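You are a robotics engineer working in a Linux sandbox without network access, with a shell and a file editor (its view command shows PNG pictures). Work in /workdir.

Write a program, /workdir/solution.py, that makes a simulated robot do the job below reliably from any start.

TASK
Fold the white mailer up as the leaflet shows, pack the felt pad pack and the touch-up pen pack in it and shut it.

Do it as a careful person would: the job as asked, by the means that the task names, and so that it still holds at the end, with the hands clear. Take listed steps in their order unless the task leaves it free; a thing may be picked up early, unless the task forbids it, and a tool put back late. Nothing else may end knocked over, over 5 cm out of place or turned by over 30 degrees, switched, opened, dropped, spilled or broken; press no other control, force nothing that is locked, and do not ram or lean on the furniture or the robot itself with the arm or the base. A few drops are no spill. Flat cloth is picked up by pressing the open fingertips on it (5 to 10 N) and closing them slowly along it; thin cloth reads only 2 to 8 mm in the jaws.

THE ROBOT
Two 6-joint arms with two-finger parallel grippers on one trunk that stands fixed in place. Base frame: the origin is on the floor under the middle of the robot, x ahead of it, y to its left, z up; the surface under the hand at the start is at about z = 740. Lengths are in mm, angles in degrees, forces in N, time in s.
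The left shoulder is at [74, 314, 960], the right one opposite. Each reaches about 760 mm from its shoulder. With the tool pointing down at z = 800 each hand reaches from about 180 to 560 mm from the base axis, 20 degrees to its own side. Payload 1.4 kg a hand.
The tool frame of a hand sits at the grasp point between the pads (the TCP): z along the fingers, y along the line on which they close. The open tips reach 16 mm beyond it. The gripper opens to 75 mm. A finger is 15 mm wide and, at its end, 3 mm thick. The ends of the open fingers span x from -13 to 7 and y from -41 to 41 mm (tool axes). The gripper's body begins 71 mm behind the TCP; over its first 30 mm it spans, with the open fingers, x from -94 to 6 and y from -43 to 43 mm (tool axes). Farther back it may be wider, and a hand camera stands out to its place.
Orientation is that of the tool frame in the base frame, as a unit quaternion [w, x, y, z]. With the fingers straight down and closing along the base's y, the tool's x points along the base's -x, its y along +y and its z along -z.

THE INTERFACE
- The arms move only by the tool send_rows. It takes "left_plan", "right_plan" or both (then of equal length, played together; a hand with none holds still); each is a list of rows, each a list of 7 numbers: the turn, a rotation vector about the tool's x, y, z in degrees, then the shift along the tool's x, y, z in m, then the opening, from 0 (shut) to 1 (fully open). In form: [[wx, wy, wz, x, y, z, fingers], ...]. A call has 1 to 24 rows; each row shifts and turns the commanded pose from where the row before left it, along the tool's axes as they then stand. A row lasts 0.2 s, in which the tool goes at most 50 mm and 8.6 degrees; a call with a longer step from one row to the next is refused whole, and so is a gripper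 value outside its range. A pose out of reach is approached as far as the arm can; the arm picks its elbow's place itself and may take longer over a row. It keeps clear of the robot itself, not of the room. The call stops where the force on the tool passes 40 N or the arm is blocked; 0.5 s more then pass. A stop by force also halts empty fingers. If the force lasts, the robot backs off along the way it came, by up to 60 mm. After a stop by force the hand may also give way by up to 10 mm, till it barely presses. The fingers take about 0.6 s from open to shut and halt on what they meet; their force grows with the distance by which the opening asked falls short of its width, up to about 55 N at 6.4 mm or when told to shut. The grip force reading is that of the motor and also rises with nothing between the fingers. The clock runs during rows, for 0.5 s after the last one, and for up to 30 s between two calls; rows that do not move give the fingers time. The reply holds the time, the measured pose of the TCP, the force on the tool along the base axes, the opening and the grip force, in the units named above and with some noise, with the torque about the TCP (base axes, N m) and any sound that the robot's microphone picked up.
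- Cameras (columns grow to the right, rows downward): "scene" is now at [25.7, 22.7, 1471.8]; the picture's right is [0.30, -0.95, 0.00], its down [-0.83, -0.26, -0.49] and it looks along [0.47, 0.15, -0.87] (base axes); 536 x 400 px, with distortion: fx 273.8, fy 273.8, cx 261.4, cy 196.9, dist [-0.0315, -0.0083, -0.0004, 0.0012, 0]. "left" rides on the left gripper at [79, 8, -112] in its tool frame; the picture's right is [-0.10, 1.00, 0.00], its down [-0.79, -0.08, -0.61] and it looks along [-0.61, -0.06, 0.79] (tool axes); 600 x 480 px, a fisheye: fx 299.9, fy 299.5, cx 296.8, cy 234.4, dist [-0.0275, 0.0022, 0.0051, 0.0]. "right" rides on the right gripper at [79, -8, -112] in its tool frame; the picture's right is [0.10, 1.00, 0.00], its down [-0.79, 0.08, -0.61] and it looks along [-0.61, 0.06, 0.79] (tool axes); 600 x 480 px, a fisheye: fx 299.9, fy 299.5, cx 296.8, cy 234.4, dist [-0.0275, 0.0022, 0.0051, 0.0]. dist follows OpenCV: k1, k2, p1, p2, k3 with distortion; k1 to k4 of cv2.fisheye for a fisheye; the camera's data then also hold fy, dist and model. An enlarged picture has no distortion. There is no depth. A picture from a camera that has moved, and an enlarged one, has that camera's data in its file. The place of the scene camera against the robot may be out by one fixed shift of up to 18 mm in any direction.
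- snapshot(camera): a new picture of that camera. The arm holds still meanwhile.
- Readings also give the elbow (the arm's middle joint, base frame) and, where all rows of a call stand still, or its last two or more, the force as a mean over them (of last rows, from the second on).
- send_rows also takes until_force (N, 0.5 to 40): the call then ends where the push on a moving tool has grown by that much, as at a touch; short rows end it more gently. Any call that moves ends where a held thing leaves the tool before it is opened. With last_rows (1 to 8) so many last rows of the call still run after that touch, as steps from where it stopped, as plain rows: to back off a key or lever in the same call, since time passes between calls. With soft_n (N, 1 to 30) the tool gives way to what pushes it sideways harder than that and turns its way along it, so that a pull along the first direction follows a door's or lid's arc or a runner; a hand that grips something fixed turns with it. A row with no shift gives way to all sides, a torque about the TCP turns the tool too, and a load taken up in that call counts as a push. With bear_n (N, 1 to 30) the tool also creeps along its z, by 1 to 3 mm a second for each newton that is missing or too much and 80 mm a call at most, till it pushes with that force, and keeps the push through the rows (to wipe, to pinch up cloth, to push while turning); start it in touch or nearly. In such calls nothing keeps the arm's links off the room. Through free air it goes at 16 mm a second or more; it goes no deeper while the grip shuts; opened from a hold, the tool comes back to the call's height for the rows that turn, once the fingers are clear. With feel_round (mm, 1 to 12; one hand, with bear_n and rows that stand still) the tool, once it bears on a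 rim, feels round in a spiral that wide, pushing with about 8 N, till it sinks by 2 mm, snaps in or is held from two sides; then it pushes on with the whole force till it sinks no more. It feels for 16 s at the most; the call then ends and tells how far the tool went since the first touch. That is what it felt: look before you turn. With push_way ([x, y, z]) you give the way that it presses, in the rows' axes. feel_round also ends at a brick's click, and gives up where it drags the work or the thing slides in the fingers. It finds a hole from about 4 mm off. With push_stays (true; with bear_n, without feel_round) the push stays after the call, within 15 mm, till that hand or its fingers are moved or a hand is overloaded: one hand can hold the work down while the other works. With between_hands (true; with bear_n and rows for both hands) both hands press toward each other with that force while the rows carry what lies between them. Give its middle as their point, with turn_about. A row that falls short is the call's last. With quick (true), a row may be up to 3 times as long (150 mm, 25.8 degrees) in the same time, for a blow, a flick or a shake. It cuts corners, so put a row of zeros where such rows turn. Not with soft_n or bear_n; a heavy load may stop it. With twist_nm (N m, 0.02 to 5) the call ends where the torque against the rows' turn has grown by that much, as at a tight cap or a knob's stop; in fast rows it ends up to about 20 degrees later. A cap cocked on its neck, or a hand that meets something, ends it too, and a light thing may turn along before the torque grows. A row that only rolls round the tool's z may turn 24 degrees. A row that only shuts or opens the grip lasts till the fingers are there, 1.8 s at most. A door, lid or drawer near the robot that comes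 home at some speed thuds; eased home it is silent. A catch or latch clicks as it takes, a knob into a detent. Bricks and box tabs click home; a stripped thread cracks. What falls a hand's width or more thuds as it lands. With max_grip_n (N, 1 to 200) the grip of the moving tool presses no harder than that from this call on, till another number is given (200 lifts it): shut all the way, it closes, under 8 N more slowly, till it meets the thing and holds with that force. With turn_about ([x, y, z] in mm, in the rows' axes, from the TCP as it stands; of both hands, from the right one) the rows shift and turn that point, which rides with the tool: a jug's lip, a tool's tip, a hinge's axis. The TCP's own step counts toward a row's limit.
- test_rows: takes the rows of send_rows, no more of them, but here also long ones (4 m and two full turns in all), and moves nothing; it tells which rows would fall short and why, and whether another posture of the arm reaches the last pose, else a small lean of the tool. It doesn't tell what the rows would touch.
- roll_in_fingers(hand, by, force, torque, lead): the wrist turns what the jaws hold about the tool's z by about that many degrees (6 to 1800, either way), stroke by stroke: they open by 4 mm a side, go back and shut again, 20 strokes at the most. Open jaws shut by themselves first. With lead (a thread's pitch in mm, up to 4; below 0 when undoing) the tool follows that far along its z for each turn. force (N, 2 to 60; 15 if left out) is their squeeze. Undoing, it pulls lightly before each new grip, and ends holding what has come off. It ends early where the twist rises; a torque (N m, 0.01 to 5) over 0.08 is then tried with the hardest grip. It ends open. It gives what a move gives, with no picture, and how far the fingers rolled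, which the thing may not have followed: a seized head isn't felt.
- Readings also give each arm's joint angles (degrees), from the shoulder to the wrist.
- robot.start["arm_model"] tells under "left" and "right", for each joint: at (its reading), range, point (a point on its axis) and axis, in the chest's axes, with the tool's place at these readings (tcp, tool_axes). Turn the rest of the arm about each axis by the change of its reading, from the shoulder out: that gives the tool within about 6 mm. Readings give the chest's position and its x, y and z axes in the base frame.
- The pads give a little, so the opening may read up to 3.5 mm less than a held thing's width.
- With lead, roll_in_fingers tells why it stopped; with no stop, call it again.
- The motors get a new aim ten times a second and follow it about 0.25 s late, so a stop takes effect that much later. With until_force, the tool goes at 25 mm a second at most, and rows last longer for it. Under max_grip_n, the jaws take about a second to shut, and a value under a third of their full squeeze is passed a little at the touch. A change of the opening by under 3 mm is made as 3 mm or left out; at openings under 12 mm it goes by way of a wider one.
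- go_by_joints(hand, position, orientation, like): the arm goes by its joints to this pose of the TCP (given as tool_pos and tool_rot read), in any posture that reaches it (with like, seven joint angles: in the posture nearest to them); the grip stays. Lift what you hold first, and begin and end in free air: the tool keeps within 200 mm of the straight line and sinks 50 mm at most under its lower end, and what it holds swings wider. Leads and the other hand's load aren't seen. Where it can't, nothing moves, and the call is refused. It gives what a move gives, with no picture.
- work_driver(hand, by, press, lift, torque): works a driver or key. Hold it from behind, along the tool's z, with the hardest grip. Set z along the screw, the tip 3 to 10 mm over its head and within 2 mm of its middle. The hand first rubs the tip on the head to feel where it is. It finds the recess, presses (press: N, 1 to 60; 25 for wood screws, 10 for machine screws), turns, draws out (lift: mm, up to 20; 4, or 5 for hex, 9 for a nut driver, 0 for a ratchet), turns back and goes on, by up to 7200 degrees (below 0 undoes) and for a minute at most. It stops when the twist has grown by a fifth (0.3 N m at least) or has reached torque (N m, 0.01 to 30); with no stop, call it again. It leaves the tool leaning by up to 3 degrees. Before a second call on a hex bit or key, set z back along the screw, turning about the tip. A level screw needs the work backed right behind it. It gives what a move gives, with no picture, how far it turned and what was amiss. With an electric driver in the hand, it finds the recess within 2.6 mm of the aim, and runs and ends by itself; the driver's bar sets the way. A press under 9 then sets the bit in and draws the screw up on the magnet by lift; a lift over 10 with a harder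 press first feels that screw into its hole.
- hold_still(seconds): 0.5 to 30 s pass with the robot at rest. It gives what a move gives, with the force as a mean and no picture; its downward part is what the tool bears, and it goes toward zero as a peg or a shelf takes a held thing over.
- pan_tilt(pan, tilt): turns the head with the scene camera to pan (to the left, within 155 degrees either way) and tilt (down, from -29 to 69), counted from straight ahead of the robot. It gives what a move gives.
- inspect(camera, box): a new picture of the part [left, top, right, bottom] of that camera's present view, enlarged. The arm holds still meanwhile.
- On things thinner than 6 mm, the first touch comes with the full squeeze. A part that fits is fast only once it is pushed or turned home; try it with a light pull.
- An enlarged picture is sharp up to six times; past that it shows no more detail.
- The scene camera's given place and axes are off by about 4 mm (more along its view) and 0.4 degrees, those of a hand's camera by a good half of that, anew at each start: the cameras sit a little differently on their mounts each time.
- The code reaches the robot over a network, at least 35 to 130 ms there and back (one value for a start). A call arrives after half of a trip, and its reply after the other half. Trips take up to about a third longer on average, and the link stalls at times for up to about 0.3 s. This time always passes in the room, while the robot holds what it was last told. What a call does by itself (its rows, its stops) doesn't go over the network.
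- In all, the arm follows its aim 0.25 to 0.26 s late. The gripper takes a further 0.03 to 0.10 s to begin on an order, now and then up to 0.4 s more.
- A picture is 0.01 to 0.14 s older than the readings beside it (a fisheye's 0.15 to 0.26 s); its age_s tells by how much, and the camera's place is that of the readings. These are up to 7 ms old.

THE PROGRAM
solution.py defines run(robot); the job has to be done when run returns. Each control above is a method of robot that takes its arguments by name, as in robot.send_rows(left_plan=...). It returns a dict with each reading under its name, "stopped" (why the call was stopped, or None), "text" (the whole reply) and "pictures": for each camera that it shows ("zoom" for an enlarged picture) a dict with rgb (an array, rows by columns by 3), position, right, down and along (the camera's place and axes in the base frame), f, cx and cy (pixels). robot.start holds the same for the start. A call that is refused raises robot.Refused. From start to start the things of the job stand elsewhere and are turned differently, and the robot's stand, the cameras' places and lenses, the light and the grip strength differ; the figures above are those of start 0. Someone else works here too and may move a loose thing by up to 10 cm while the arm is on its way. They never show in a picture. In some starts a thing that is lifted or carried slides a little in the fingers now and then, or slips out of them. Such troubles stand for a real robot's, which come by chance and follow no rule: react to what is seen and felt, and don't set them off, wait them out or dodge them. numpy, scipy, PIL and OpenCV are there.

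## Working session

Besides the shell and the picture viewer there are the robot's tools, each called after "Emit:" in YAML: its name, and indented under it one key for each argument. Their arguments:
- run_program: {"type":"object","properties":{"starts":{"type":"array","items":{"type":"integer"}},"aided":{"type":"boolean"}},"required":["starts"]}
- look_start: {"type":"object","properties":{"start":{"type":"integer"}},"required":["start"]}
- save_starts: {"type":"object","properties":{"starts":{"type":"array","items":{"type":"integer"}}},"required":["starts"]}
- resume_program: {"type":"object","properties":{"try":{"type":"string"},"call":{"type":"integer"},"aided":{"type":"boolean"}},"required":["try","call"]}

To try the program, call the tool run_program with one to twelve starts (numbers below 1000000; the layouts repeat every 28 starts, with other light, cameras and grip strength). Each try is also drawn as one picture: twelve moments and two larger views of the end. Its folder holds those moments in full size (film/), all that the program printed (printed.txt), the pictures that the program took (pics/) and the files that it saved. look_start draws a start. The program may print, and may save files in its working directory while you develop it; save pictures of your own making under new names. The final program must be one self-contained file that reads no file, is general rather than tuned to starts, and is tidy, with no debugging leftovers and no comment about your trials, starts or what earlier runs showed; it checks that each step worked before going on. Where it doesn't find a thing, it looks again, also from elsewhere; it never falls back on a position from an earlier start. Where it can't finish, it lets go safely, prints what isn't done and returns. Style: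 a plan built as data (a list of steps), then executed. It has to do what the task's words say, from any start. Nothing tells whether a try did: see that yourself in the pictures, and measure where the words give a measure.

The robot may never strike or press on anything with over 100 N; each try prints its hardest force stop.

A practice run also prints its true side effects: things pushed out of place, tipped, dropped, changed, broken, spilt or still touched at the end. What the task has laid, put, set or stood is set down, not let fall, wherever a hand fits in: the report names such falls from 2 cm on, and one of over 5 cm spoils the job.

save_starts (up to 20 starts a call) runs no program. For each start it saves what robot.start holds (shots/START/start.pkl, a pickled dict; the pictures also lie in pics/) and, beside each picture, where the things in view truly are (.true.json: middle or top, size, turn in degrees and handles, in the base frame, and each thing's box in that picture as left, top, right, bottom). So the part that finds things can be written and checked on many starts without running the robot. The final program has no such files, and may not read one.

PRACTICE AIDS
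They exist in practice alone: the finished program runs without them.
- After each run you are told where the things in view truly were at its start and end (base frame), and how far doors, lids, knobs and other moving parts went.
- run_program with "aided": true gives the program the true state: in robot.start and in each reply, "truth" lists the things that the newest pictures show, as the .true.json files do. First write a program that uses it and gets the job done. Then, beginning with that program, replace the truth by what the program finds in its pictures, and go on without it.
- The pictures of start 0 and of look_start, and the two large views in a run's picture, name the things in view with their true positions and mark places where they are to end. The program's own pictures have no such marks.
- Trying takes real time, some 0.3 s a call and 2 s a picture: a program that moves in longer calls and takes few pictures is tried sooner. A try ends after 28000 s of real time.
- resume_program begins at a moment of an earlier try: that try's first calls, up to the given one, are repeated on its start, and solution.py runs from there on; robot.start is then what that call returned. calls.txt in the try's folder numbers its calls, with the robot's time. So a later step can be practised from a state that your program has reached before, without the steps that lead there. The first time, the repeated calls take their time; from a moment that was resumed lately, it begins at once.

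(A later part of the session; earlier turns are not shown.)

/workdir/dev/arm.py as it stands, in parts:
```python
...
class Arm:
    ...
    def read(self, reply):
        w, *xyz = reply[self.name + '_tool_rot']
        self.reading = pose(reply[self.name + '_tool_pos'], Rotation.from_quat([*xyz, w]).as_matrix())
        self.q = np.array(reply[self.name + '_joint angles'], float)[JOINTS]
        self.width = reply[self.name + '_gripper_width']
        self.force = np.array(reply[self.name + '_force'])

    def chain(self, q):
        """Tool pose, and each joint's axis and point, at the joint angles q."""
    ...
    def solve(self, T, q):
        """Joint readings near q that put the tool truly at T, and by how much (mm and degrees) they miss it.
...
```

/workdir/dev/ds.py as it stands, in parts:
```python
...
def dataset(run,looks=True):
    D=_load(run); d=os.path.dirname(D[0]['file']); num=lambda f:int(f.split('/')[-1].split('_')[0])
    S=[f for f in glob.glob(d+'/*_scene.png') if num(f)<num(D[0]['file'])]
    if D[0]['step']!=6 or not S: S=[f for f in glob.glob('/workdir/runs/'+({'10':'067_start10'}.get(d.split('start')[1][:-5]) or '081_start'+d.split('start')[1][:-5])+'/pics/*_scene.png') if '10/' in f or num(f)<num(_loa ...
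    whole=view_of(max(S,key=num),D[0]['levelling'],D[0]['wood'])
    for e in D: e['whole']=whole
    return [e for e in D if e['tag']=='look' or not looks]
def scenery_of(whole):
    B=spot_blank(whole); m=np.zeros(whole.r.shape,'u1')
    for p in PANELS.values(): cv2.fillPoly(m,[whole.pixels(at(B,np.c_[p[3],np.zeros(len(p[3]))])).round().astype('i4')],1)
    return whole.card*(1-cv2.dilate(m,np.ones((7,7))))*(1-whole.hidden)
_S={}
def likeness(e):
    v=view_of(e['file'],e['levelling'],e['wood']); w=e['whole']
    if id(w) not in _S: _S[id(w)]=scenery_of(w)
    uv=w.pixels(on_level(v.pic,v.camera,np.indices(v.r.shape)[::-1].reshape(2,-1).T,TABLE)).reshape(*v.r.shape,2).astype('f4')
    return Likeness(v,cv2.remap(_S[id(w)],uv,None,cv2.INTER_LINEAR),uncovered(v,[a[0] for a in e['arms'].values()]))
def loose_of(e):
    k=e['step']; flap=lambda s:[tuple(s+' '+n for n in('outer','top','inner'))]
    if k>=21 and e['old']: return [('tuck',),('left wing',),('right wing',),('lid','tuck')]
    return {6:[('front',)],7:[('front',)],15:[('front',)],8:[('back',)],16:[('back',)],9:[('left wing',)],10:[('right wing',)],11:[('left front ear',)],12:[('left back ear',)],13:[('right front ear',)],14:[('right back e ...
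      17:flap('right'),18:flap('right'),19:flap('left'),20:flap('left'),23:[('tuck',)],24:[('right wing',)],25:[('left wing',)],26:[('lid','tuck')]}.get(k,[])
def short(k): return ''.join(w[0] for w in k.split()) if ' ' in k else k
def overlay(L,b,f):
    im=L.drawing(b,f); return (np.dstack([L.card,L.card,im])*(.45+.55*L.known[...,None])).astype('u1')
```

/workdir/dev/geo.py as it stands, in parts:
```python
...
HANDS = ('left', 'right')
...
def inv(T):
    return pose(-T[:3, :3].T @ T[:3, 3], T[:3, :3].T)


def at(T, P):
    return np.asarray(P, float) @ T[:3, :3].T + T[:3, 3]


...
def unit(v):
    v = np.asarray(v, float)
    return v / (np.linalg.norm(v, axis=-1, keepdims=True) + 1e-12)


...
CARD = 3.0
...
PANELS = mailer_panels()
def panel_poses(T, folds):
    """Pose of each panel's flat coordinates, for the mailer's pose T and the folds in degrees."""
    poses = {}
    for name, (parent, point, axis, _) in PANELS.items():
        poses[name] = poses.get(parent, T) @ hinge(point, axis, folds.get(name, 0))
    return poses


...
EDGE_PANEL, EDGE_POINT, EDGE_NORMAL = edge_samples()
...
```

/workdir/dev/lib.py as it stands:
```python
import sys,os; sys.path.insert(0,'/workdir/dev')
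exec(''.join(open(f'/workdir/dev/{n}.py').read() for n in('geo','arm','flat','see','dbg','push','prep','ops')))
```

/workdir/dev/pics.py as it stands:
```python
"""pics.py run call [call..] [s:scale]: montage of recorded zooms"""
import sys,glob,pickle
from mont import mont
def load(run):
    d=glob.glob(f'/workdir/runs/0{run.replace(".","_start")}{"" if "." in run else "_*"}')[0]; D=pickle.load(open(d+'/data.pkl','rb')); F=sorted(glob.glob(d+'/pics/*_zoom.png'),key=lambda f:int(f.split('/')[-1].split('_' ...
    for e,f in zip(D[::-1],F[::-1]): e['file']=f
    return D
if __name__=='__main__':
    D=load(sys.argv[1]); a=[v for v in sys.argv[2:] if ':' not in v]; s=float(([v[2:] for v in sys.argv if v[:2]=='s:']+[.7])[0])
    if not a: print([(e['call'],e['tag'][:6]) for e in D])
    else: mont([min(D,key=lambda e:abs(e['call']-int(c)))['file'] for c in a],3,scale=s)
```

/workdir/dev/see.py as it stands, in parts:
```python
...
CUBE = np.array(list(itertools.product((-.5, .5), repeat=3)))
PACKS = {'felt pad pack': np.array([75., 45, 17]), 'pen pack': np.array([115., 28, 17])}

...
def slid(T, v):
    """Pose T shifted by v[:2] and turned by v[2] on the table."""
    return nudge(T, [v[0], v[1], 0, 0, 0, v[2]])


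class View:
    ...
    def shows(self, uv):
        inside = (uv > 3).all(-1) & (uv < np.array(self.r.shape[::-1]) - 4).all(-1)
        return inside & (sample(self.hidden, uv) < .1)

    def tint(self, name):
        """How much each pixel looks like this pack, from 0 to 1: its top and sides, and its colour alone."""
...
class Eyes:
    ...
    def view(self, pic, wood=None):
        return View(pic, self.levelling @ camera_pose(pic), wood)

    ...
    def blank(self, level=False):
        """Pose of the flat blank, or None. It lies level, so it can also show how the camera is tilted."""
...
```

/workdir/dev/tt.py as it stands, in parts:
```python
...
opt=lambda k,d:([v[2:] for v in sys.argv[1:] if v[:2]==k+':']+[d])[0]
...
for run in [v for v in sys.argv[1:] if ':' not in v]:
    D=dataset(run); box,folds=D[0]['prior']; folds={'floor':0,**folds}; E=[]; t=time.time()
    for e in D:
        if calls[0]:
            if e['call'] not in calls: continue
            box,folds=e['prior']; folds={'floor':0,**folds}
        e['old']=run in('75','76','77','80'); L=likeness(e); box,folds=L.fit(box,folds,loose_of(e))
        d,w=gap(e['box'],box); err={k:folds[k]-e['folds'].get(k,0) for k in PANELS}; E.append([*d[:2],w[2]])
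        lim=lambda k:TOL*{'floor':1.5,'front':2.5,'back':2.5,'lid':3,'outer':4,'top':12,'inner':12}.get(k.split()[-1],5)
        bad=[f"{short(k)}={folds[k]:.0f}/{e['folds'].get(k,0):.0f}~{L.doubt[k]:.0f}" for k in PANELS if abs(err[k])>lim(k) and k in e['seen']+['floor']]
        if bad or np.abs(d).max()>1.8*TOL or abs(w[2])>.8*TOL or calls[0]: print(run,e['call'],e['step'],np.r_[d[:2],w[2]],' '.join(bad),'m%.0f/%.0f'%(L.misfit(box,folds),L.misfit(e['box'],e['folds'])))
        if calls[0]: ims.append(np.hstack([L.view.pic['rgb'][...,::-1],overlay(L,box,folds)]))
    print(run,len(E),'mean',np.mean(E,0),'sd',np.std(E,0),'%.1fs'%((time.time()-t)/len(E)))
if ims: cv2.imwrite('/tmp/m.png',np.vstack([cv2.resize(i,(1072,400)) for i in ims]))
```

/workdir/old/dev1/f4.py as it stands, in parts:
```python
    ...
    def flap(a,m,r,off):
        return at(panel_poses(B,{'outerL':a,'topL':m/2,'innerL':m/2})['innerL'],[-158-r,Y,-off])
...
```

View /tmp/m.png

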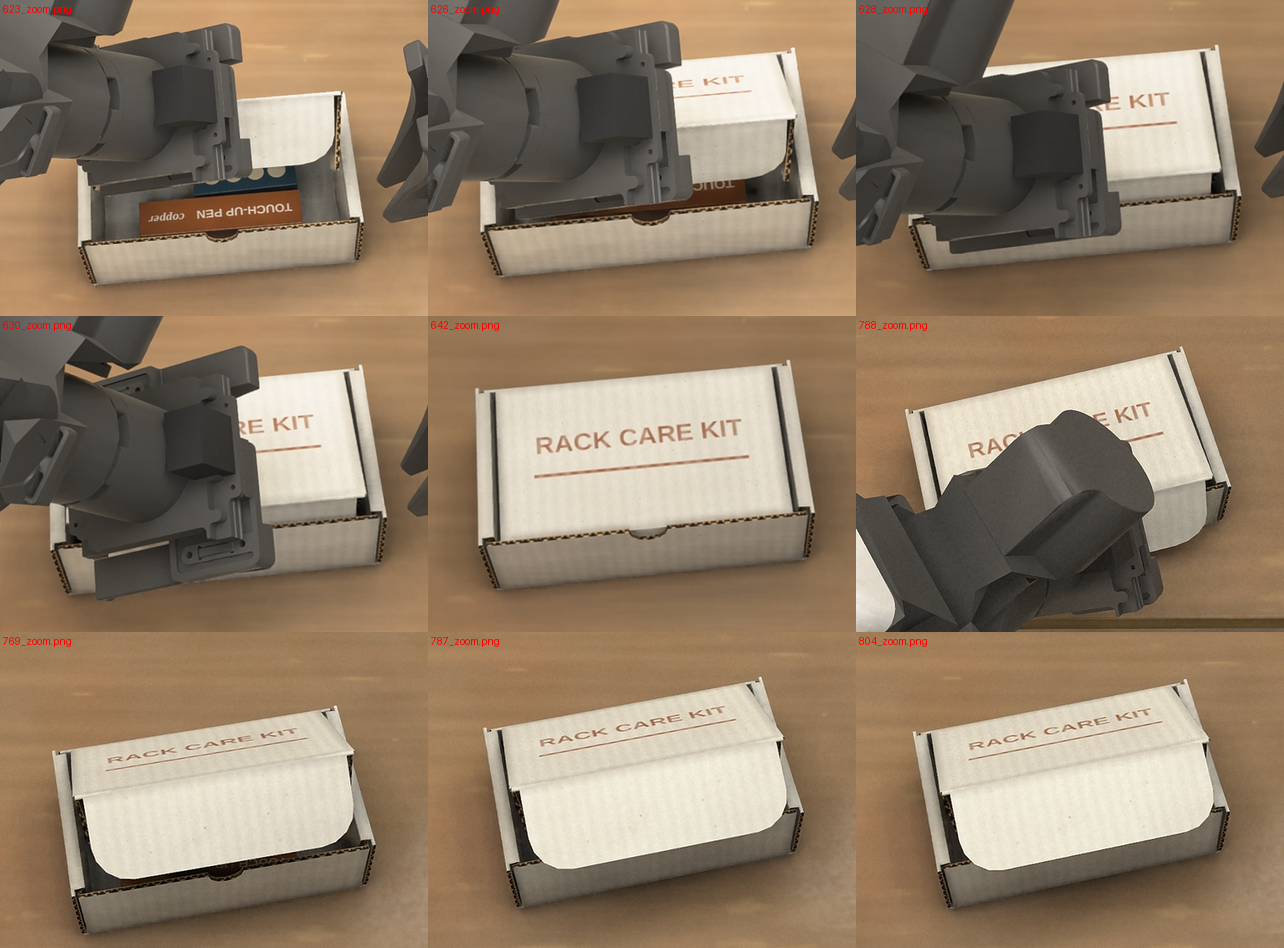

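```bash
cd /workdir/dev; cat > track.py <<'E'


# ---------------------------------------------------------------- following the folds
def flat_labels():
    """Which panel lies at each millimetre of the flat blank."""
    labels = np.full((460, 460), -1, 'i4')
    for k, panel in enumerate(PANELS.values()):
        cv2.fillPoly(labels, [((panel[3] + [150, 230])[:, ::-1] * 16).astype('i4')], k, shift=4)
    return labels


LABELS = flat_labels()
FACES = [np.array([[(x, y, z, 1) for x, y in panel[3]] for z in (-CARD / 2, 0, CARD / 2)]) for panel in PANELS.values()]
CUTS = np.stack([EDGE_POINT + a * np.cross(Z, EDGE_NORMAL) + b * Z for a, b in ((-2, -1), (2, -1), (2, 1), (-2, 1))], 1)
MOUTH = np.array([(-50, -85, 58, 1), (50, -85, 58, 1), (50, 85, 58, 1), (-50, 85, 58, 1)])
SWINGS = {'floor': (0, 60), 'front': (0, 120), 'back': (0, 110), 'lid': (-12, 95), 'tuck': (-10, 140), 'ear': (-40, 120),
          'wing': (-30, 120), 'outer': (0, 91), 'top': (0, 91), 'inner': (0, 106)}
# The change of a fold that moves the card by about a millimetre.
PER_MM = {'floor': .5, 'back': .4, 'lid': .5, 'outer': .6}
STAY, DAMP, CUT = .3, .3, 50


def uncovered(view, arms):
    """The pixels in which neither an arm nor a pack stands."""
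    def disc(image, P, radius):
        size = radius * view.pic['f'] / max(at(inv(view.camera), P)[2], 100)
        cv2.circle(image, view.pixels(P).clip(-9999, 9999).astype(int), int(size), 1, -1)
    covered, near = np.zeros((2, *view.r.shape), 'u1')
    for T, _, points in arms:
        wrist = at(T, [-44, 0, -166])
        motor = unit(points[4] - wrist)
        for a, b, radius in ((points[2], points[3], 56), (points[3], wrist, 45), (wrist + 50 * motor, wrist + 85 * motor, 40),
                             (*at(T, [[0, 0, -122], [85, 0, -120]]), 13)):
            for P in np.linspace(a, b, 12):
                disc(covered, P, radius)
        for P in at(T, [*itertools.product((-80, -40, 0), (-50, 0, 50), (-55, -100)), *itertools.product([-10], (-35, 0, 35), [-10]),
                        (-44, 0, -166), (85, 0, -115)]):
            disc(near, P, 48)
    packs = (view.tint('pen pack')[0] > .6) | (view.tint('felt pad pack')[0] > .6)
    packs = cv2.dilate(cv2.morphologyEx(packs.astype('u1'), cv2.MORPH_OPEN, np.ones((7, 7))), np.ones((5, 5)))
    return 1 - (covered | packs | near & (view.hidden > 0))


def whiteness(view):
    """How much each pixel looks like a lit white face of the card, from 0 to 1."""
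    blue = view.b - view.r
    around, red = (cv2.morphologyEx(image, cv2.MORPH_CLOSE, np.ones((7, 7))) for image in (blue, view.r))
    return np.prod(np.clip([(around / (red + .3) - .06) / .2, blue / np.maximum(around, .05) * 1.25 - .1, (red - .4) / .3], 0, 1), 0)


class Likeness:
    """Compares an enlarged picture with drawings of the mailer: its white faces, less the brown cut edges."""

    def __init__(self, view, scenery, known):
        self.view, self.scenery, self.known = view, (scenery * 255).astype('u1'), known
        self.card, pic = (whiteness(view) * 255).astype('u1'), view.pic
        self.lens = np.array([[pic['f'], 0, pic['cx']], [0, pic['f'], pic['cy']], [0, 0, 1]]) @ inv(view.camera)[:3]

    def drawing(self, box, folds):
        def pixels(P):
            return (P[..., :2] / P[..., 2:] * 16).astype('i4')

        def paint(k):
            for face in pixels(FACES[k][int(eyes[k, 2] > 0):][:2] @ lenses[k].T):
                cv2.fillPoly(image, [face], 255, shift=4)
        poses = np.array(list(panel_poses(box, folds).values()))
        image, lenses, back = self.scenery.copy(), self.lens @ poses, np.linalg.inv(poses)
        eyes = (back @ self.view.camera[:, 3])[:, :3]
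        for k in range(len(poses)):
            paint(k)
        if folds['lid'] > 15:
            cv2.fillPoly(image, [pixels(MOUTH @ lenses[0].T)], np.interp(folds['lid'], [15, 55], [255, 40]), shift=4)
            for name in ('lid', 'tuck'):
                paint(list(PANELS).index(name))
        facing = ((eyes[EDGE_PANEL] - EDGE_POINT) * EDGE_NORMAL).sum(1) > 90
        panel = EDGE_PANEL[facing]
        points = poses[panel] @ np.c_[EDGE_POINT + EDGE_NORMAL, np.ones(len(facing))][facing, :, None]
        points = (points[..., 0] @ back.transpose(0, 2, 1))[..., :3]
        share = (points[..., 2:] - np.sign(eyes[:, None, 2:]) * CARD / 2) / (points[..., 2:] - eyes[:, None, 2:] + 1e-9)
        crossing = np.clip(points + share * (eyes[:, None] - points) + [150.5, 230.5, 0], 0, 459).astype(int)
        covered = (LABELS[crossing[..., 0], crossing[..., 1]] == np.arange(len(poses))[:, None]) & (share[..., 0] > 0)
        cuts = CUTS[facing] @ lenses[panel, :, :3].transpose(0, 2, 1) + lenses[panel, None, :, 3]
        for cut in pixels(cuts[~covered.any(0)]):
            cv2.fillConvexPoly(image, cut, CUT, shift=4)
        return image

    def difference(self, a, b, level):
        image = cv2.subtract(a, b, mask=self.known, dtype=cv2.CV_32F)
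        for _ in range(level):
            image = cv2.pyrDown(image)
        return image.ravel() * (2 ** level / 255)

    def misfit(self, box, folds):
        """About how many pixels the drawing gets wrong."""
        return np.square(self.difference(self.card, self.drawing(box, folds), 1)).sum()

    def best(self, options):
        """Of options (pose, folds, how far-fetched), the pose and folds that are most like the picture."""
        return min(options, key=lambda option: self.misfit(*option[:2]) + option[2])[:2]

    def refine(self, box, folds, free, levels):
        """Gauss-Newton steps on blurred pictures; what the picture does not show stays as it is."""
        def state(x):
            x = x * scale
            return slid(box, x[:3]), {**folds, **{name: folds[name] + a for name, a in zip(free, x[3:])}}
        scale = np.array([1, 1, .3] + [PER_MM.get(name.split()[-1], 1.2) for name in free])
        x, each = np.zeros(len(scale)), np.eye(len(scale))
        for level in levels:
            J = np.array([self.difference(self.drawing(*state(x + d)), self.drawing(*state(x - d)), level) for d in each * 2 ** level / 2]) / 2 ** level
            x += np.linalg.solve(J @ J.T + (STAY + DAMP) * each, J @ self.difference(self.card, self.drawing(*state(x)), level) - STAY * x)
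        self.doubt = dict(zip(free, (np.sqrt(np.diag(np.linalg.inv(J @ J.T + .01 * each))) * scale)[3:]))
        return state(x)

    def fit(self, box, folds, slack, loose):
        """The pose and folds that the picture shows. slack: creases that may have given a little;
        loose: groups of creases that may stand anywhere."""
        free = list(dict.fromkeys([*slack, *itertools.chain(*loose)]))
        for first in (True, False):
            for group in loose:
                grid = itertools.product(*[range(*SWINGS[name.split()[-1]], (2, 5, 15)[len(group) - 1]) for name in group])
                box, folds = self.best([(box, folds, 0)] + [(box, {**folds, **dict(zip(group, angles))}, 15) for angles in grid])
            if first:
                moves = itertools.product(range(-32, 33, 8), range(-32, 33, 8), range(-15, 16, 5))
                box, folds = self.best([(slid(box, move), folds, 10 * np.linalg.norm(move)) for move in moves])
                box, folds = self.refine(box, folds, (), (3, 3, 2))
            for name in slack:
                box, folds = self.best([(box, {**folds, name: folds[name] + a}, 1.5 * abs(a)) for a in range(-24, 25, 2)])
            box, folds = self.refine(box, folds, free, (2, 2, 1) if first else (2, 1, 1))
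        return box, folds
E
python - <<'E'
s=open('ds.py').read()
s=s.replace("return whole.card*(1","return whiteness(whole)*(1")
s+='''
EARS=[f'{s} {w} ear' for s in HANDS for w in('front','back')]; WINGS=['left wing','right wing']
def slack_of(e):
    k=e['step']
    if k==6: return ['back']
    if k<8: return ['front','back',*EARS[::2]]
    if k<19: return ['front','back',*EARS,*WINGS]
    if k<21: return ['back',*EARS[:2],*WINGS]
    if k<23 and not e['old']: return WINGS
    return ['lid','tuck',*WINGS]
def settle(e,f):
    for s in HANDS:
        if f[s+' outer']>82: f.update({s+' outer':90,s+' top':81,s+' inner':98,s+' front ear':90,s+' back ear':90,'front':89,'back':89.5})
'''
s=s.replace("return {6:[('front',)],","return {6:[('front',),('back',)],")
open('ds.py','w').write(s)
s=open('tt.py').read()
s=s.replace("box,folds=L.fit(box,folds,loose_of(e))","box,folds=L.fit(box,folds,slack_of(e),loose_of(e)); settle(e,folds)")
s=s.replace("~{L.doubt[k]:.0f}","~{L.doubt.get(k,0):.0f}").replace("k in e['seen']+['floor']]","k in e['seen']+['floor'] and (k in L.doubt or abs(err[k])>3*lim(k))]")
s=s.replace("if bad or np.abs(d).max()>1.8*TOL or abs(w[2])>.8*TOL or calls[0]: print(","shown+=bool(bad or np.abs(d).max()>2.2*TOL or abs(w[2])>.8*TOL)\n        if (bad or np.abs(d).max()>2.2*TOL or abs(w[2])>.8*TOL) and shown<=int(opt('n',12)) or calls[0]: print(")
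s=s.replace("E=[]; t=","E=[]; shown=0; t=").replace("print(run,len(E),'mean'","print(run,shown,'of',len(E),'mean'")
s=s.replace("        if calls[0]:\n            if e","        if not int(opt('a',0))<=e['step']<=int(opt('b',99)): box,folds=e['box'],{'floor':0,**e['folds']}; continue\n        if calls[0]:\n            if e")
open('tt.py','w').write(s)
E
cat > tt.sh <<'E'
# tt.sh "runs a" "runs b" options
export OMP_NUM_THREADS=1 OPENBLAS_NUM_THREADS=1; a=$1; b=$2; shift; shift
python tt.py $a "$@" > /tmp/a.txt 2>&1 & python tt.py $b "$@" > /tmp/b.txt 2>&1; wait; cat /tmp/a.txt /tmp/b.txt | cut -c1-130
E
bash tt.sh 81.2 81.1 b:25
```

```text
81.2 302 7 [-0.4 -0.1 -0.1] front=63/87~0 lfe=-6/-12~1 rfe=-4/-12~1 m1077/1059
81.2 308 8 [-0.4  0.1 -0.1] front=63/87~0 lfe=-5/-12~1 rfe=-6/-12~1 m1005/1043
81.2 320 8 [-0.6 -0.2  0. ] front=63/87~0 lfe=-5/-12~1 m852/870
81.2 326 11 [-1.  -0.1  0. ] front=63/87~0 lfe=-5/-12~1 rfe=-5/-12~1 m979/918
81.2 336 11 [ 2.6 -0.5  0.8] front=66/75~0 m1223/1372
81.2 346 12 [ 7.4 -2.3  2.8] front=60/75~0 back=75/72~0 lfe=101/96~1 rw=16/0~1 m2031/1566
81.2 352 13 [ 2.4 -0.3 -0.5] front=71/75~0 m1597/1795
81.2 362 13 [ 1.1 -0.4 -0.3] front=66/70~0 m1371/1423
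81.2 372 14 [ 1.1 -0.2 -0.5] front=66/70~0 m1377/1649
81.2 403 17 [ 1.  -0.3 -0.1] lfe=116/96~2 m913/1052
81.2 411 17 [ 1.  -0.2  0. ] lfe=120/96~2 m701/876
81.2 429 18 [1.4 0.9 0.3] lfe=119/96~8 m915/984
81.2 16 of 30 mean [ 1.1 -0.2 -0. ] sd [1.5 0.5 0.6] 4.5s
81.1 424 6 [-0.  -0.7  0. ] back=41/38~0 m4497/4516
81.1 442 7 [0.3 0.2 0.1] front=64/88~0 lfe=-6/-14~0 rfe=-6/-14~0 m3288/3439
81.1 448 8 [-0.1  0.4  0.1] front=64/88~0 lfe=-6/-14~0 rfe=-5/-14~0 m2331/2365
81.1 460 8 [0.3 0.  0.2] front=65/88~0 lfe=-5/-14~0 rfe=-6/-14~0 m3367/3588
81.1 466 11 [ 2.1 -0.3  0.7] front=65/88~0 lfe=-5/-14~0 rfe=-8/-14~0 m2362/2702
81.1 476 11 [ 5.7 -0.1  1.9] front=65/74~0 back=88/86~0 rfe=-2/-14~1 m2043/3060
81.1 486 12 [13.9 -2.7  5.1] front=64/74~0 back=77/71~0 lfe=87/96~1 rfe=-6/-14~1 rw=-16/0~1 m3194/3184
81.1 492 13 [ 2.6  0.1 -0.4] front=66/74~0 rfe=-3/-14~0 m3411/3955
81.1 502 13 [ 1.7 -0.  -0.5] front=68/72~0 lfe=102/96~1 m3125/3529
81.1 512 14 [ 2.   0.1 -0.5] front=67/72~0 lfe=102/96~1 m3236/3561
81.1 521 15 [ 1.1 -0.  -0.4] lfe=113/96~1 m3119/3390
81.1 527 16 [-0.1 -0.2 -0. ] front=65/88~0 m2127/2203
81.1 27 of 30 mean [ 2.2 -0.1  0.4] sd [2.7 0.6 1. ] 4.4s
```

```bash
cd /workdir/dev; python tt.py 81.1 c:442,486
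```

```text
81.1 442 7 [0.2 0.4 0.1] front=65/88~0 lfe=-6/-14~0 rfe=-6/-14~0 m3332/3439
81.1 486 12 [12.  -2.4  4.4] front=65/74~0 back=76/71~0 lfe=88/96~1 rfe=-7/-14~1 rw=-13/0~1 m3023/3184
81.1 2 of 2 mean [ 6.1 -1.   2.3] sd [5.9 1.4 2.2] 4.0s
```

View /tmp/m.png

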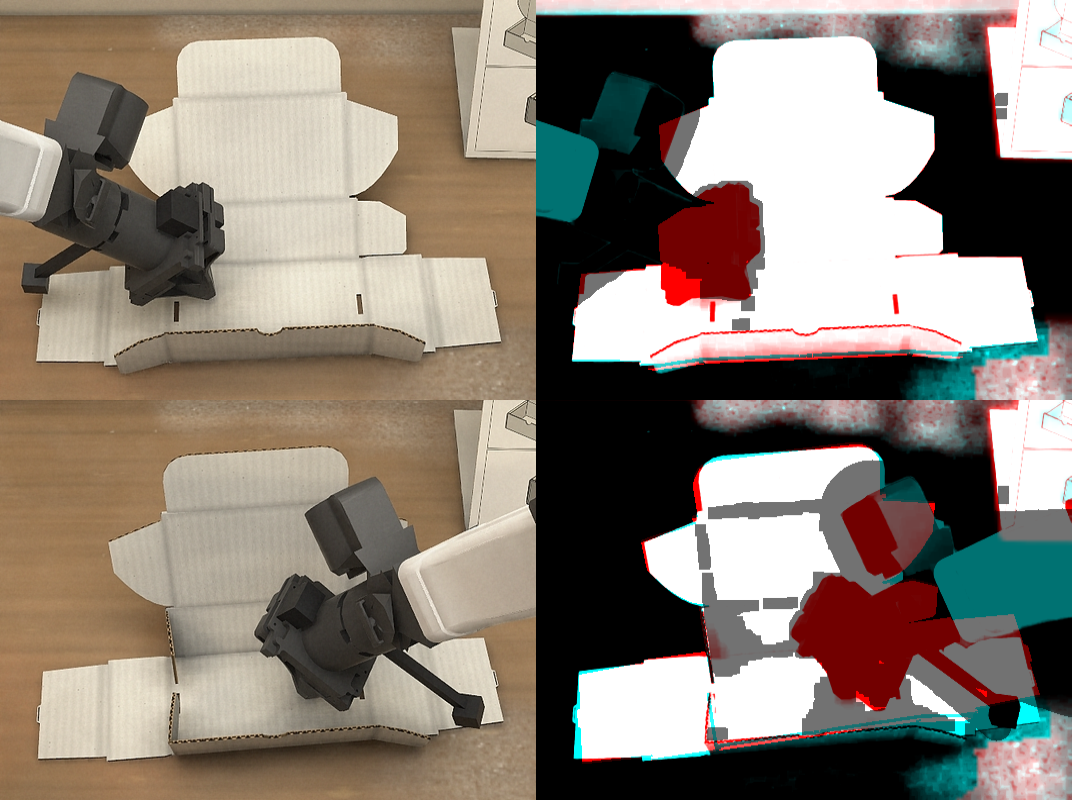

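```bash
cd /workdir/dev; python - <<'E'
s=open('track.py').read()
s=s.replace("""        return image.ravel() * (2 ** level / 255)
""","""        return (image - HIGH * cv2.GaussianBlur(image, (0, 0), 2)).ravel() * (2 ** level / 255)
""").replace("STAY, DAMP, CUT = .3, .3, 50","STAY, DAMP, CUT, HIGH = .1, .1, 50, .85")
s=s.replace("def misfit(self, box, folds):","def misfit(self, box, folds, level=1):").replace("self.drawing(box, folds), 1)).sum()","self.drawing(box, folds), level)).sum()")
s=s.replace("def best(self, options):","def best(self, options, level):").replace("self.misfit(*option[:2]) +","self.misfit(*option[:2], level) +")
s=s.replace("(view.tint('felt pad pack')[0] > .6)","(view.tint('felt pad pack')[1] > .6) & (view.r < .5)")
s=s.replace("(around / (red + .3) - .06) / .2","(around / (red + .3) - .06) / .16").replace("(red - .4) / .3]","(red - .35) / .3]")
a=s.index("        for first in (True, False):")
s=s[:a]+'''        moves = [*itertools.product(range(-32, 33, 8), range(-32, 33, 8), range(-15, 16, 5))]

        def swing(box, folds, level):
            for group in loose:
                grid = itertools.product(*[range(*SWINGS[name.split()[-1]], (2, 5, 15)[len(group) - 1]) for name in group])
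                box, folds = self.best([(box, folds, 0)] + [(box, {**folds, **dict(zip(group, angles))}, 5) for angles in grid], level)
            for name in slack:
                box, folds = self.best([(box, {**folds, name: folds[name] + a}, .5 * abs(a)) for a in range(-24, 25, 2)], level)
            return box, folds
        swung = swing(box, folds, 2)
        moved = self.best([(slid(box, move), swung[1], np.linalg.norm(move)) for move in moves], 3)
        starts = [swung] if np.allclose(moved[0], box) else [swung, swing(moved[0], folds, 2)]
        fits = [self.refine(*swing(*self.refine(*start, free, (3, 2, 2, 1)), 1), free, (2, 1, 1)) for start in starts]
        return self.best([(*fit, 0) for fit in fits], 1)
'''
open('track.py','w').write(s)
E
bash tt.sh 81.2 81.1 b:25
```

```text
81.2 287 6 [-0.2 -0.3 -0.1] back=41/38~1 m150/180
81.2 292 6 [-0.2 -0.3 -0.1] back=41/38~0 m236/294
81.2 302 7 [-0.2 -0.1 -0.2] front=62/87~0 lfe=-7/-12~1 rfe=-7/-12~1 m414/354
81.2 308 8 [-0.3  0.2 -0.2] front=62/87~0 lfe=-6/-12~1 rfe=-7/-12~1 m382/375
81.2 320 8 [-0.4 -0.2  0.1] front=62/87~0 lfe=-6/-12~1 rfe=-6/-12~0 m369/371
81.2 352 13 [-0.4 -0.9 -0. ] front=63/75~0 m435/482
81.2 403 17 [ 0.3 -0.5 -0.1] lfe=112/96~2 m349/393
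81.2 411 17 [ 0.2 -0.5 -0.1] lfe=117/96~2 m277/346
81.2 530 23 [ 3.4 -0.2 -0.4] lw=6/0~1 m679/2219
81.2 9 of 30 mean [ 0.6 -0.3 -0.1] sd [0.8 0.3 0.2] 4.8s
81.1 442 7 [-0.2  0.2  0.3] front=63/88~0 lfe=-6/-14~1 rfe=-6/-14~1 m713/697
81.1 448 8 [-0.4  0.3  0.1] front=63/88~0 lfe=-5/-14~1 rfe=-5/-14~1 m623/561
81.1 460 8 [-0.  -0.1  0.3] front=63/88~0 lfe=-5/-14~1 rfe=-5/-14~1 m642/626
81.1 466 11 [ 0.2 -0.3  0.3] front=63/88~0 lfe=-7/-14~1 rfe=-5/-14~1 m691/642
81.1 476 11 [ 1.  -0.2  0.5] front=64/74~0 rfe=-7/-14~1 m553/621
81.1 486 12 [ 1.5 -0.4  0.6] front=66/74~0 rfe=-1/-14~0 m716/662
81.1 492 13 [ 0.9 -0.5  0. ] front=66/74~0 rfe=-6/-14~0 m841/752
81.1 502 13 [ 0.6 -0.5 -0. ] front=65/72~0 m690/715
81.1 512 14 [ 0.8 -0.6 -0.1] front=64/72~0 m688/745
81.1 551 17 [ 1.2 -0.7 -0. ] lfe=102/96~1 m581/656
81.1 571 18 [ 1.9 -0.4  0.2] back=90/86~0 lfe=102/96~1 m1167/646
81.1 577 19 [ 0.3 -0.1  0.3] back=90/86~0 m1007/544
81.1 17 of 30 mean [ 0.8 -0.2  0.2] sd [0.8 0.3 0.2] 4.8s
```

```bash
cd /workdir/dev; python - <<'E'
from ds import *
np.set_printoptions(precision=0)
for run,c in (('81.2',302),('81.1',442),('81.3',0)):
    D=dataset(run); e=min([e for e in D if e['step']==7],key=lambda e:-e['call']); L=likeness(e); f=e['folds']
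    for lv in(1,2): print(f['front'],lv,np.array([L.misfit(e['box'],{**f,'front':a},lv) for a in(58,60,62,64,66,70,76,82,84,86,88,90,92,100)]))
    im=L.drawing(e['box'],f); u,v=L.view.pixels(at(e['box'],[-52,-40,0])).astype(int)
    print(L.card[v-38:v+6,u-5:u+6].mean(1)/2.55,'\n',im[v-38:v+6,u-5:u+6].mean(1)/2.55)
E
```

```text
86.8 1 [831. 601. 498. 699. 889. 768. 687. 797. 680. 386. 460. 713. 729. 612.]
86.8 2 [653. 415. 338. 399. 493. 562. 498. 420. 308. 233. 245. 322. 407. 409.]
[100. 100. 100. 100. 100. 100. 100. 100. 100. 100.  75.  13.  40.  88. 100. 100. 100. 100. 100. 100. 100. 100. 100. 100. 100. 100. 100. 100. 100. 100. 100. 100. 100.
 100. 100. 100.  95.  83.  78.  50.  16.   0.   0.   0.] 
 [100. 100. 100. 100. 100. 100. 100. 100. 100. 100.  20.  20.  20. 100. 100. 100. 100. 100. 100. 100. 100. 100. 100. 100. 100. 100. 100. 100. 100. 100. 100. 100. 100.
 100. 100. 100. 100. 100. 100. 100. 100.   0.   0.   0.]
87.7 1 [1092.  901.  841. 1008. 1191. 1128. 1061. 1140. 1093.  812.  720. 1003. 1109.  941.]
87.7 2 [1118.  905.  828.  853.  954. 1070. 1071.  962.  854.  759.  733.  808.  899.  907.]
[100. 100. 100. 100. 100. 100. 100. 100. 100.  35.   9.  61.  96. 100. 100. 100. 100. 100. 100. 100. 100. 100. 100. 100. 100. 100.  98.  97.  96.  96.  95.  94.  90.
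  83.  73.  63.  55.  47.  28.  10.   3.   2.   2.   1.] 
 [100. 100. 100. 100. 100. 100. 100. 100.  71.  20.  20.  34. 100. 100. 100. 100. 100. 100. 100. 100. 100. 100. 100. 100. 100. 100. 100. 100. 100. 100. 100. 100. 100.
 100. 100. 100. 100. 100. 100. 100.   0.   0.   0.   0.]
86.7 1 [1070.  857.  749.  940. 1077.  982.  957. 1043.  733.  570.  893. 1041.  979.  887.]
86.7 2 [929. 713. 634. 691. 746. 797. 834. 664. 536. 501. 575. 686. 754. 713.]
[100. 100. 100. 100. 100. 100. 100. 100. 100. 100. 100.  25.   5.  58. 100. 100. 100. 100. 100. 100. 100. 100. 100. 100. 100. 100. 100.  99. 100. 100.  97.  97.  96.
  95.  95.  95.  93.  90.  67.  30.   0.   0.   0.   0.] 
 [100. 100. 100. 100. 100. 100. 100. 100. 100.  63.  20.  20.  42. 100. 100. 100. 100. 100. 100. 100. 100. 100. 100. 100. 100. 100. 100. 100. 100. 100. 100. 100. 100.
 100. 100. 100. 100. 100. 100. 100.   0.   0.   0.   0.]
```

```bash
cd /workdir/dev; python - <<'E'
s=open('track.py').read()
s=s.replace("""LABELS = flat_labels()
FACES = [np.array([[(x, y, z, 1) for x, y in panel[3]] for z in (-CARD / 2, 0, CARD / 2)]) for panel in PANELS.values()]
""",'''def faces(point, axis, outline):
    """A panel's outer face, which ends where the bend begins, its middle and its inner face."""
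    outer = outline + 3 * np.cross(Z, axis)[:2] * (np.abs((outline - point[:2]) @ axis[1::-1]) < .1)[:, None]
    return np.array([[(x, y, z, 1) for x, y in loop] for loop, z in ((outer, -CARD / 2), (outline, 0), (outline, CARD / 2))])


LABELS = flat_labels()
FACES = [faces(*panel[1:]) for panel in PANELS.values()]
''').replace(".1, .1, 50, .85",".1, .1, 90, .85")
a=s.index("    def fit(self")
s=s[:a]+'''    def likely(self, box, folds, group, count):
        """The few settings of this group of creases that are most like the picture, and well apart."""
        grid = np.array([*itertools.product(*[range(*SWINGS[name.split()[-1]], (3, 6, 15)[len(group) - 1]) for name in group])])
        options = [{**folds, **dict(zip(group, angles))} for angles in grid]
        misfits = np.array([self.misfit(box, option, 2) for option in options])
        for _ in range(count):
            k = misfits.argmin()
            misfits[np.abs(grid[:, :2] - grid[k, :2]).max(1) < 16] = np.inf
            yield options[k]

    def agreement(self, box, folds):
        """How much of the drawing's contrast is found in the picture, from 0 to 1."""
        drawn, seen = (self.difference(image, self.scenery, 1) for image in (self.drawing(box, folds), self.card))
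        return drawn @ seen / np.sqrt((drawn @ drawn) * (seen @ seen) + 1)

    def fit(self, box, folds, slack, loose):
        """The pose and folds that the picture shows. slack: creases that may have given a little;
        loose: creases that may stand anywhere."""
        def settle(box, folds):
            for name in slack:
                if name not in loose:
                    box, folds = self.best([(box, {**folds, name: folds[name] + a}, .5 * abs(a)) for a in range(-24, 25, 3)], 2)
            return *self.refine(box, folds, free, (2, 2, 1)), 0
        free = list(dict.fromkeys([*slack, *loose]))
        found = self.best([settle(box, option) for option in (folds, *(self.likely(box, folds, loose, 3) if loose else ()))], 1)
        moves = itertools.product(range(-30, 31, 10), range(-30, 31, 10), range(-15, 16, 5))
        moved = self.best([(slid(found[0], move), found[1], np.linalg.norm(move)) for move in moves], 3)[0]
        moved = self.refine(moved, found[1], (), (3, 2))[0]
        found = self.best([(*found, 0)] + [settle(moved, option) for option in (found[1], *(self.likely(moved, found[1], loose, 2) if loose else ()))], 1)
        return self.refine(*found, free, (1, 1))
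'''
open('track.py','w').write(s)
s=open('ds.py').read()
a=s.index("def loose_of"); b=s.index("def short")
s=s[:a]+'''def loose_of(e):
    k=e['step']; flap=lambda s:tuple(s+' '+n for n in('outer','top','inner'))
    if e['old']: k={21:21,22:21,23:21,24:23,25:24,26:25,27:26,28:26}.get(k,k)
    return {6:('front','back'),7:('front',),15:('front',),8:('back',),16:('back',),9:('left wing',),10:('right wing',),11:('left front ear',),12:('left back ear',),13:('right front ear',),14:('right back ear',),
      17:flap('right'),18:flap('right'),19:flap('left'),20:flap('left'),23:('tuck',),24:('right wing',),25:('left wing',),26:('lid','tuck')}.get(k,())
'''+s[b:]
s=s.replace("if f[s+' outer']>82: f.update","if f[s+' outer']>82 and e['step'] in(18,20): f.update").replace("'front':89,'back':89.5}","'front':89,'back':89.5 if e['step']==20 else f['back']}")
s=s.replace("if k<21: return ['back',*EARS[:2],*WINGS]","if k<21: return ['back',*WINGS]").replace("if k<19: return ['front','back',*EARS,*WINGS]","if k<15: return ['front','back',*EARS,*WINGS]\n    if k<19: return ['front','back',*WINGS]").replace("if k==6: return ['back']","if k==6: return []")
open('ds.py','w').write(s)
s=open('tt.py').read()
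s=s.replace("'m%.0f/%.0f'%(L.misfit(box,folds),L.misfit(e['box'],e['folds']))","'m%.0f/%.0f q%.2f'%(L.misfit(box,folds),L.misfit(e['box'],e['folds']),Q[-1])").replace("E=[]; shown","E=[]; Q=[]; shown").replace("settle(e,folds)","settle(e,folds); Q.append(L.agreement(box,folds))")
s=s.replace("'%.1fs'%","'q',np.percentile(Q,[0,50])*100,'%.1fs'%")
open('tt.py','w').write(s)
E
bash tt.sh "81.2 81.4" "81.1 81.3" b:25 n:8
```

```text
81.2 292 6 [-0.2 -0.2 -0.1] back=41/38~0 m249/285 q0.96
81.2 302 7 [ 0.1 -0.  -0.2] back=42/38~0 m256/290 q0.96
81.2 308 8 [ 0.1  0.1 -0.2] back=41/38~0 m243/284 q0.96
81.2 362 13 [ 0.3 -0.5 -0.1] lfe=103/96~1 m328/394 q0.93
81.2 372 14 [ 0.2 -0.5 -0.2] lfe=104/96~1 m349/447 q0.93
81.2 530 23 [ 3.1 -0.3 -0.3]  m923/1840 q0.87
81.2 6 of 30 mean [ 0.3 -0.2 -0.1] sd [0.7 0.3 0.2] q [86.8 93.4] 4.8s
81.4 271 6 [-0.1 -0.4  0.2] back=41/37~1 m441/459 q0.91
81.4 276 6 [ 0.2 -0.4  0.3] back=41/37~0 m265/303 q0.95
81.4 292 8 [0.1 0.3 0.1] back=39/37~0 m210/261 q0.96
81.4 304 8 [ 10.2 -24.   -0.2] front=65/84~0 back=63/43~0 lbe=9/0~1 lw=41/1~1 rbe=53/-0~1 rw=-46/0~0 m1652/346 q0.73
81.4 316 8 [0.7 0.5 0.3] rbe=50/-9~1 m276/385 q0.95
81.4 322 11 [1.1 0.6 0.4] rbe=50/-9~12 m261/393 q0.94
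81.4 325 11 [0.8 0.5 0.3] rbe=49/-9~12 m360/462 q0.93
81.4 338 11 [0.8 0.5 0.4] rbe=49/-9~12 m321/421 q0.93
81.4 10 of 12 mean [ 1.3 -1.8  0.2] sd [2.7 6.7 0.2] q [72.9 93.5] 5.0s
81.1 476 11 [ 1.8 -0.3  0.7] front=63/74~0 lfe=-11/96~1 rfe=-8/-14~1 m564/575 q0.87
81.1 486 12 [ 2.4 -0.5  0.8] front=65/74~0 lfe=7/96~1 rfe=-6/-14~1 m684/603 q0.86
81.1 492 13 [ 1.8 -0.1 -0.1] front=65/74~0 lfe=6/96~1 rfe=-4/-14~1 m780/704 q0.84
81.1 502 13 [ 1.2 -0.3 -0.1] front=64/72~0 lfe=8/96~1 m701/656 q0.86
81.1 512 14 [ 1.3 -0.3 -0.2] front=65/72~0 lfe=6/96~1 m778/704 q0.84
81.1 521 15 [ 0.5 -0.3 -0.2] lfe=6/96~0 m595/607 q0.88
81.1 527 16 [-0.  -0.4  0.1] lfe=6/96~0 m436/412 q0.93
81.1 537 16 [ 0.1 -0.2  0.2] front=64/88~0 m554/761 q0.90
81.1 15 of 30 mean [ 0.7 -0.2  0.1] sd [0.8 0.3 0.2] q [82.5 87.1] 4.8s
81.3 409 6 [-0.9 -0.4  0.2] back=40/37~0 m668/754 q0.88
81.3 468 12 [ 0.3 -0.3  0.3] front=71/74~0 m594/565 q0.88
81.3 474 13 [ 0.2  0.1 -0.1] front=67/74~0 rfe=-6/-12~0 m790/727 q0.84
81.3 684 25 [-0.2  1.   0.1] rw=101/93~0 m790/1139 q0.87
81.3 4 of 30 mean [-0.3 -0.   0. ] sd [0.3 0.3 0.1] q [82.3 90.3] 4.9s
```

```bash
cd /workdir/dev; python - <<'E'
from ds import *
np.set_printoptions(precision=0,linewidth=200)
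ims=[]
for run,c in (('81.1',486),('81.3',474),('81.2',362),('81.4',304)):
    D=dataset(run); e=min(D,key=lambda e:abs(e['call']-c)); L=likeness(e); f=e['folds']; V=L.view
    im=L.drawing(e['box'],f); u,v=V.pixels(at(e['box'],[-52,40,0])).astype(int); w=np.s_[v-20:v+6,u-5:u+6]
    if run!='81.4': print(run,f['front'],'\n',V.r[w].mean(1)*100,'\n',((V.b-V.r)/(V.r+.3))[w].mean(1)*100,'\n',im[w].mean(1)/2.55)
    ims.append(V.pic['rgb'][...,::-1] if run!='81.2' else overlay(L,e['box'],f))
cv2.imwrite('/tmp/m.png',np.vstack([np.hstack(ims[:2]),np.hstack(ims[2:])]))
E
```

```text
81.1 73.5 
 [104. 102. 101. 100. 100. 102.  98.  72.  54.  59.  63.  59.  57.  56.  55.  53.  51.  49.  47.  45.  43.  33.  26.  26.  27.  28.] 
 [43. 43. 43. 42. 42. 39. 32. 14.  1.  5. 13. 15. 16. 16. 16. 15. 15. 15. 14. 14. 14.  6. -2. -3. -3. -3.] 
 [100. 100. 100. 100. 100. 100. 100.  35.  35.  35.  88. 100. 100. 100. 100. 100. 100. 100. 100. 100. 100.  91.   0.   0.   0.   0.]
81.3 73.8 
 [69. 69. 69. 69. 68. 68. 70. 74. 65. 53. 60. 72. 74. 71. 69. 68. 66. 64. 61. 58. 56. 53. 46. 41. 40. 40.] 
 [37. 37. 37. 37. 36. 35. 30. 23. 10. -2.  2. 12. 14. 14. 13. 12. 12. 11. 12. 12. 13. 12.  6. -1. -4. -5.] 
 [100. 100. 100. 100. 100. 100. 100.  35.  35.  35.  94. 100. 100. 100. 100. 100. 100. 100. 100. 100. 100. 100.   0.   0.   0.   0.]
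81.2 70.1 
 [72. 71. 71. 71. 71. 71. 72. 72. 72. 73. 75. 64. 54. 59. 68. 69. 67. 64. 61. 57. 54. 46. 36. 33. 34. 35.] 
 [38. 37. 37. 37. 37. 38. 38. 38. 35. 30. 22. 10. -1.  5. 15. 17. 17. 18. 17. 17. 16. 11.  1. -3. -3. -2.] 
 [100. 100. 100. 100. 100. 100. 100. 100. 100. 100.  82.  35.  35.  35. 100. 100. 100. 100. 100. 100. 100. 100.  45.   0.   0.   0.]
```

View /tmp/m.png

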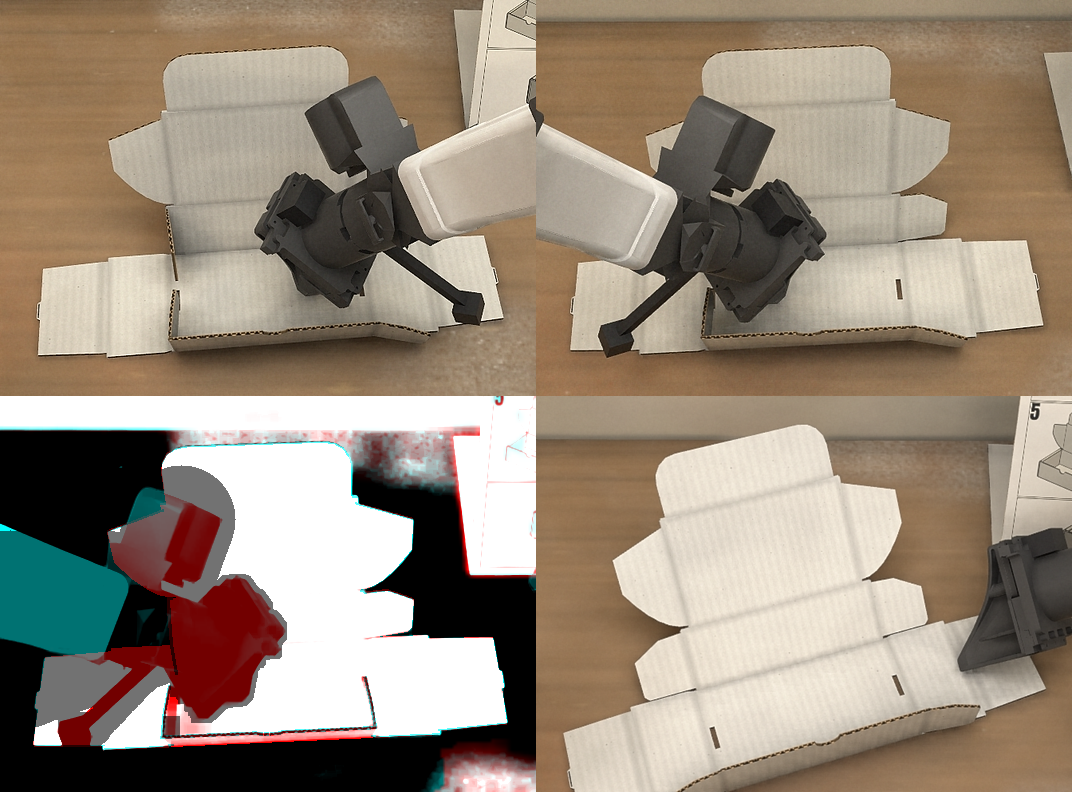

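```bash
cd /workdir/dev; python - <<'E'
s=open('track.py').read()
a=s.index("def whiteness"); b=s.index("class Likeness")
s=s[:a]+'''def whiteness(view, lit=False):
    """How much each pixel looks like a white face of the card, or only like a well lit one, from 0 to 1."""
    blue = view.b - view.r
    around, red = (cv2.morphologyEx(image, cv2.MORPH_CLOSE, np.ones((7, 7))) for image in (blue, view.r))
    signs = [(around / np.maximum(red * red, .2) - .08) / .2, blue / np.maximum(around, .05) * 1.25 - .1, (red - .35) / .3]
    return np.prod(np.clip(signs[:2 + lit], 0, 1), 0)


'''+s[b:]
s=s.replace("def __init__(self, view, scenery, known):","def __init__(self, view, scenery, known, lit=False):").replace("whiteness(view) * 255","whiteness(view, lit) * 255")
a=s.index("        moves = itertools.product(range(-30")
s=s[:a]+'''        folds = {**folds, **{name: found[1][name] for name in loose}}
        moves = itertools.product(range(-48, 49, 12), range(-36, 37, 12), range(-20, 21, 5))
        moved = self.best([(slid(box, move), folds, .5 * np.linalg.norm(move)) for move in moves], 3)[0]
        moved = self.refine(moved, folds, (), (3, 3, 2))[0]
        found = self.best([(*found, 0)] + [settle(moved, option) for option in (folds, *(self.likely(moved, folds, loose, 2) if loose else ()))], 1)
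        return self.refine(*found, free, (1, 1))
'''
open('track.py','w').write(s)
s=open('ds.py').read()
s=s.replace("for a in e['arms'].values()]))","for a in e['arms'].values()]),e['step']>=(27 if e['old'] else 26))").replace("for e in D: e['whole']=whole","for e in D: e['whole']=whole; e['old']=run in('75','76','77','80')")
open('ds.py','w').write(s)
s=open('tt.py').read()
s=s.replace("'back':2.5,","'back':2.5+3*(e['folds']['back']<50),")
open('tt.py','w').write(s)
E
bash tt.sh "81.2 81.4 80" "81.1 81.3" b:25 n:8
```

```text
81.2 411 17 [-1.3 -0.7 -0.2] rt=-3/20~3 ri=24/2~3 m224/326 q0.95
81.2 530 23 [ 2.4 -0.3 -0.4]  m1055/1777 q0.86
81.2 2 of 30 mean [-0.3 -0.3 -0.2] sd [0.7 0.4 0.1] q [85.6 94.3] 6.3s
81.4 304 8 [ 0.7  0.8 -0.1] front=65/84~0 m503/393 q0.92
81.4 1 of 12 mean [0.  0.2 0.1] sd [0.3 0.4 0.1] q [92.3 95.6] 7.0s
80 491 24 [ 3.  -0.1  0. ]  m1636/2529 q0.80
80 1 of 24 mean [ 0.  -0.4 -0.1] sd [0.8 0.3 0.1] q [80.  92.6] 7.2s
81.1 648 23 [-0.6 -0.3 -0.1] lw=-4/1~1 m766/780 q0.87
81.1 663 23 [2.6 0.  0.2]  m1125/2276 q0.85
81.1 2 of 30 mean [-0.1 -0.3  0.1] sd [0.7 0.4 0.2] q [82.4 90.9] 6.3s
81.3 665 24 [-0.5  0.2  0.2] lw=-24/-0~1 m1048/1339 q0.86
81.3 1 of 30 mean [-0.7 -0.   0. ] sd [0.3 0.3 0.1] q [83.4 94.9] 6.7s
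```

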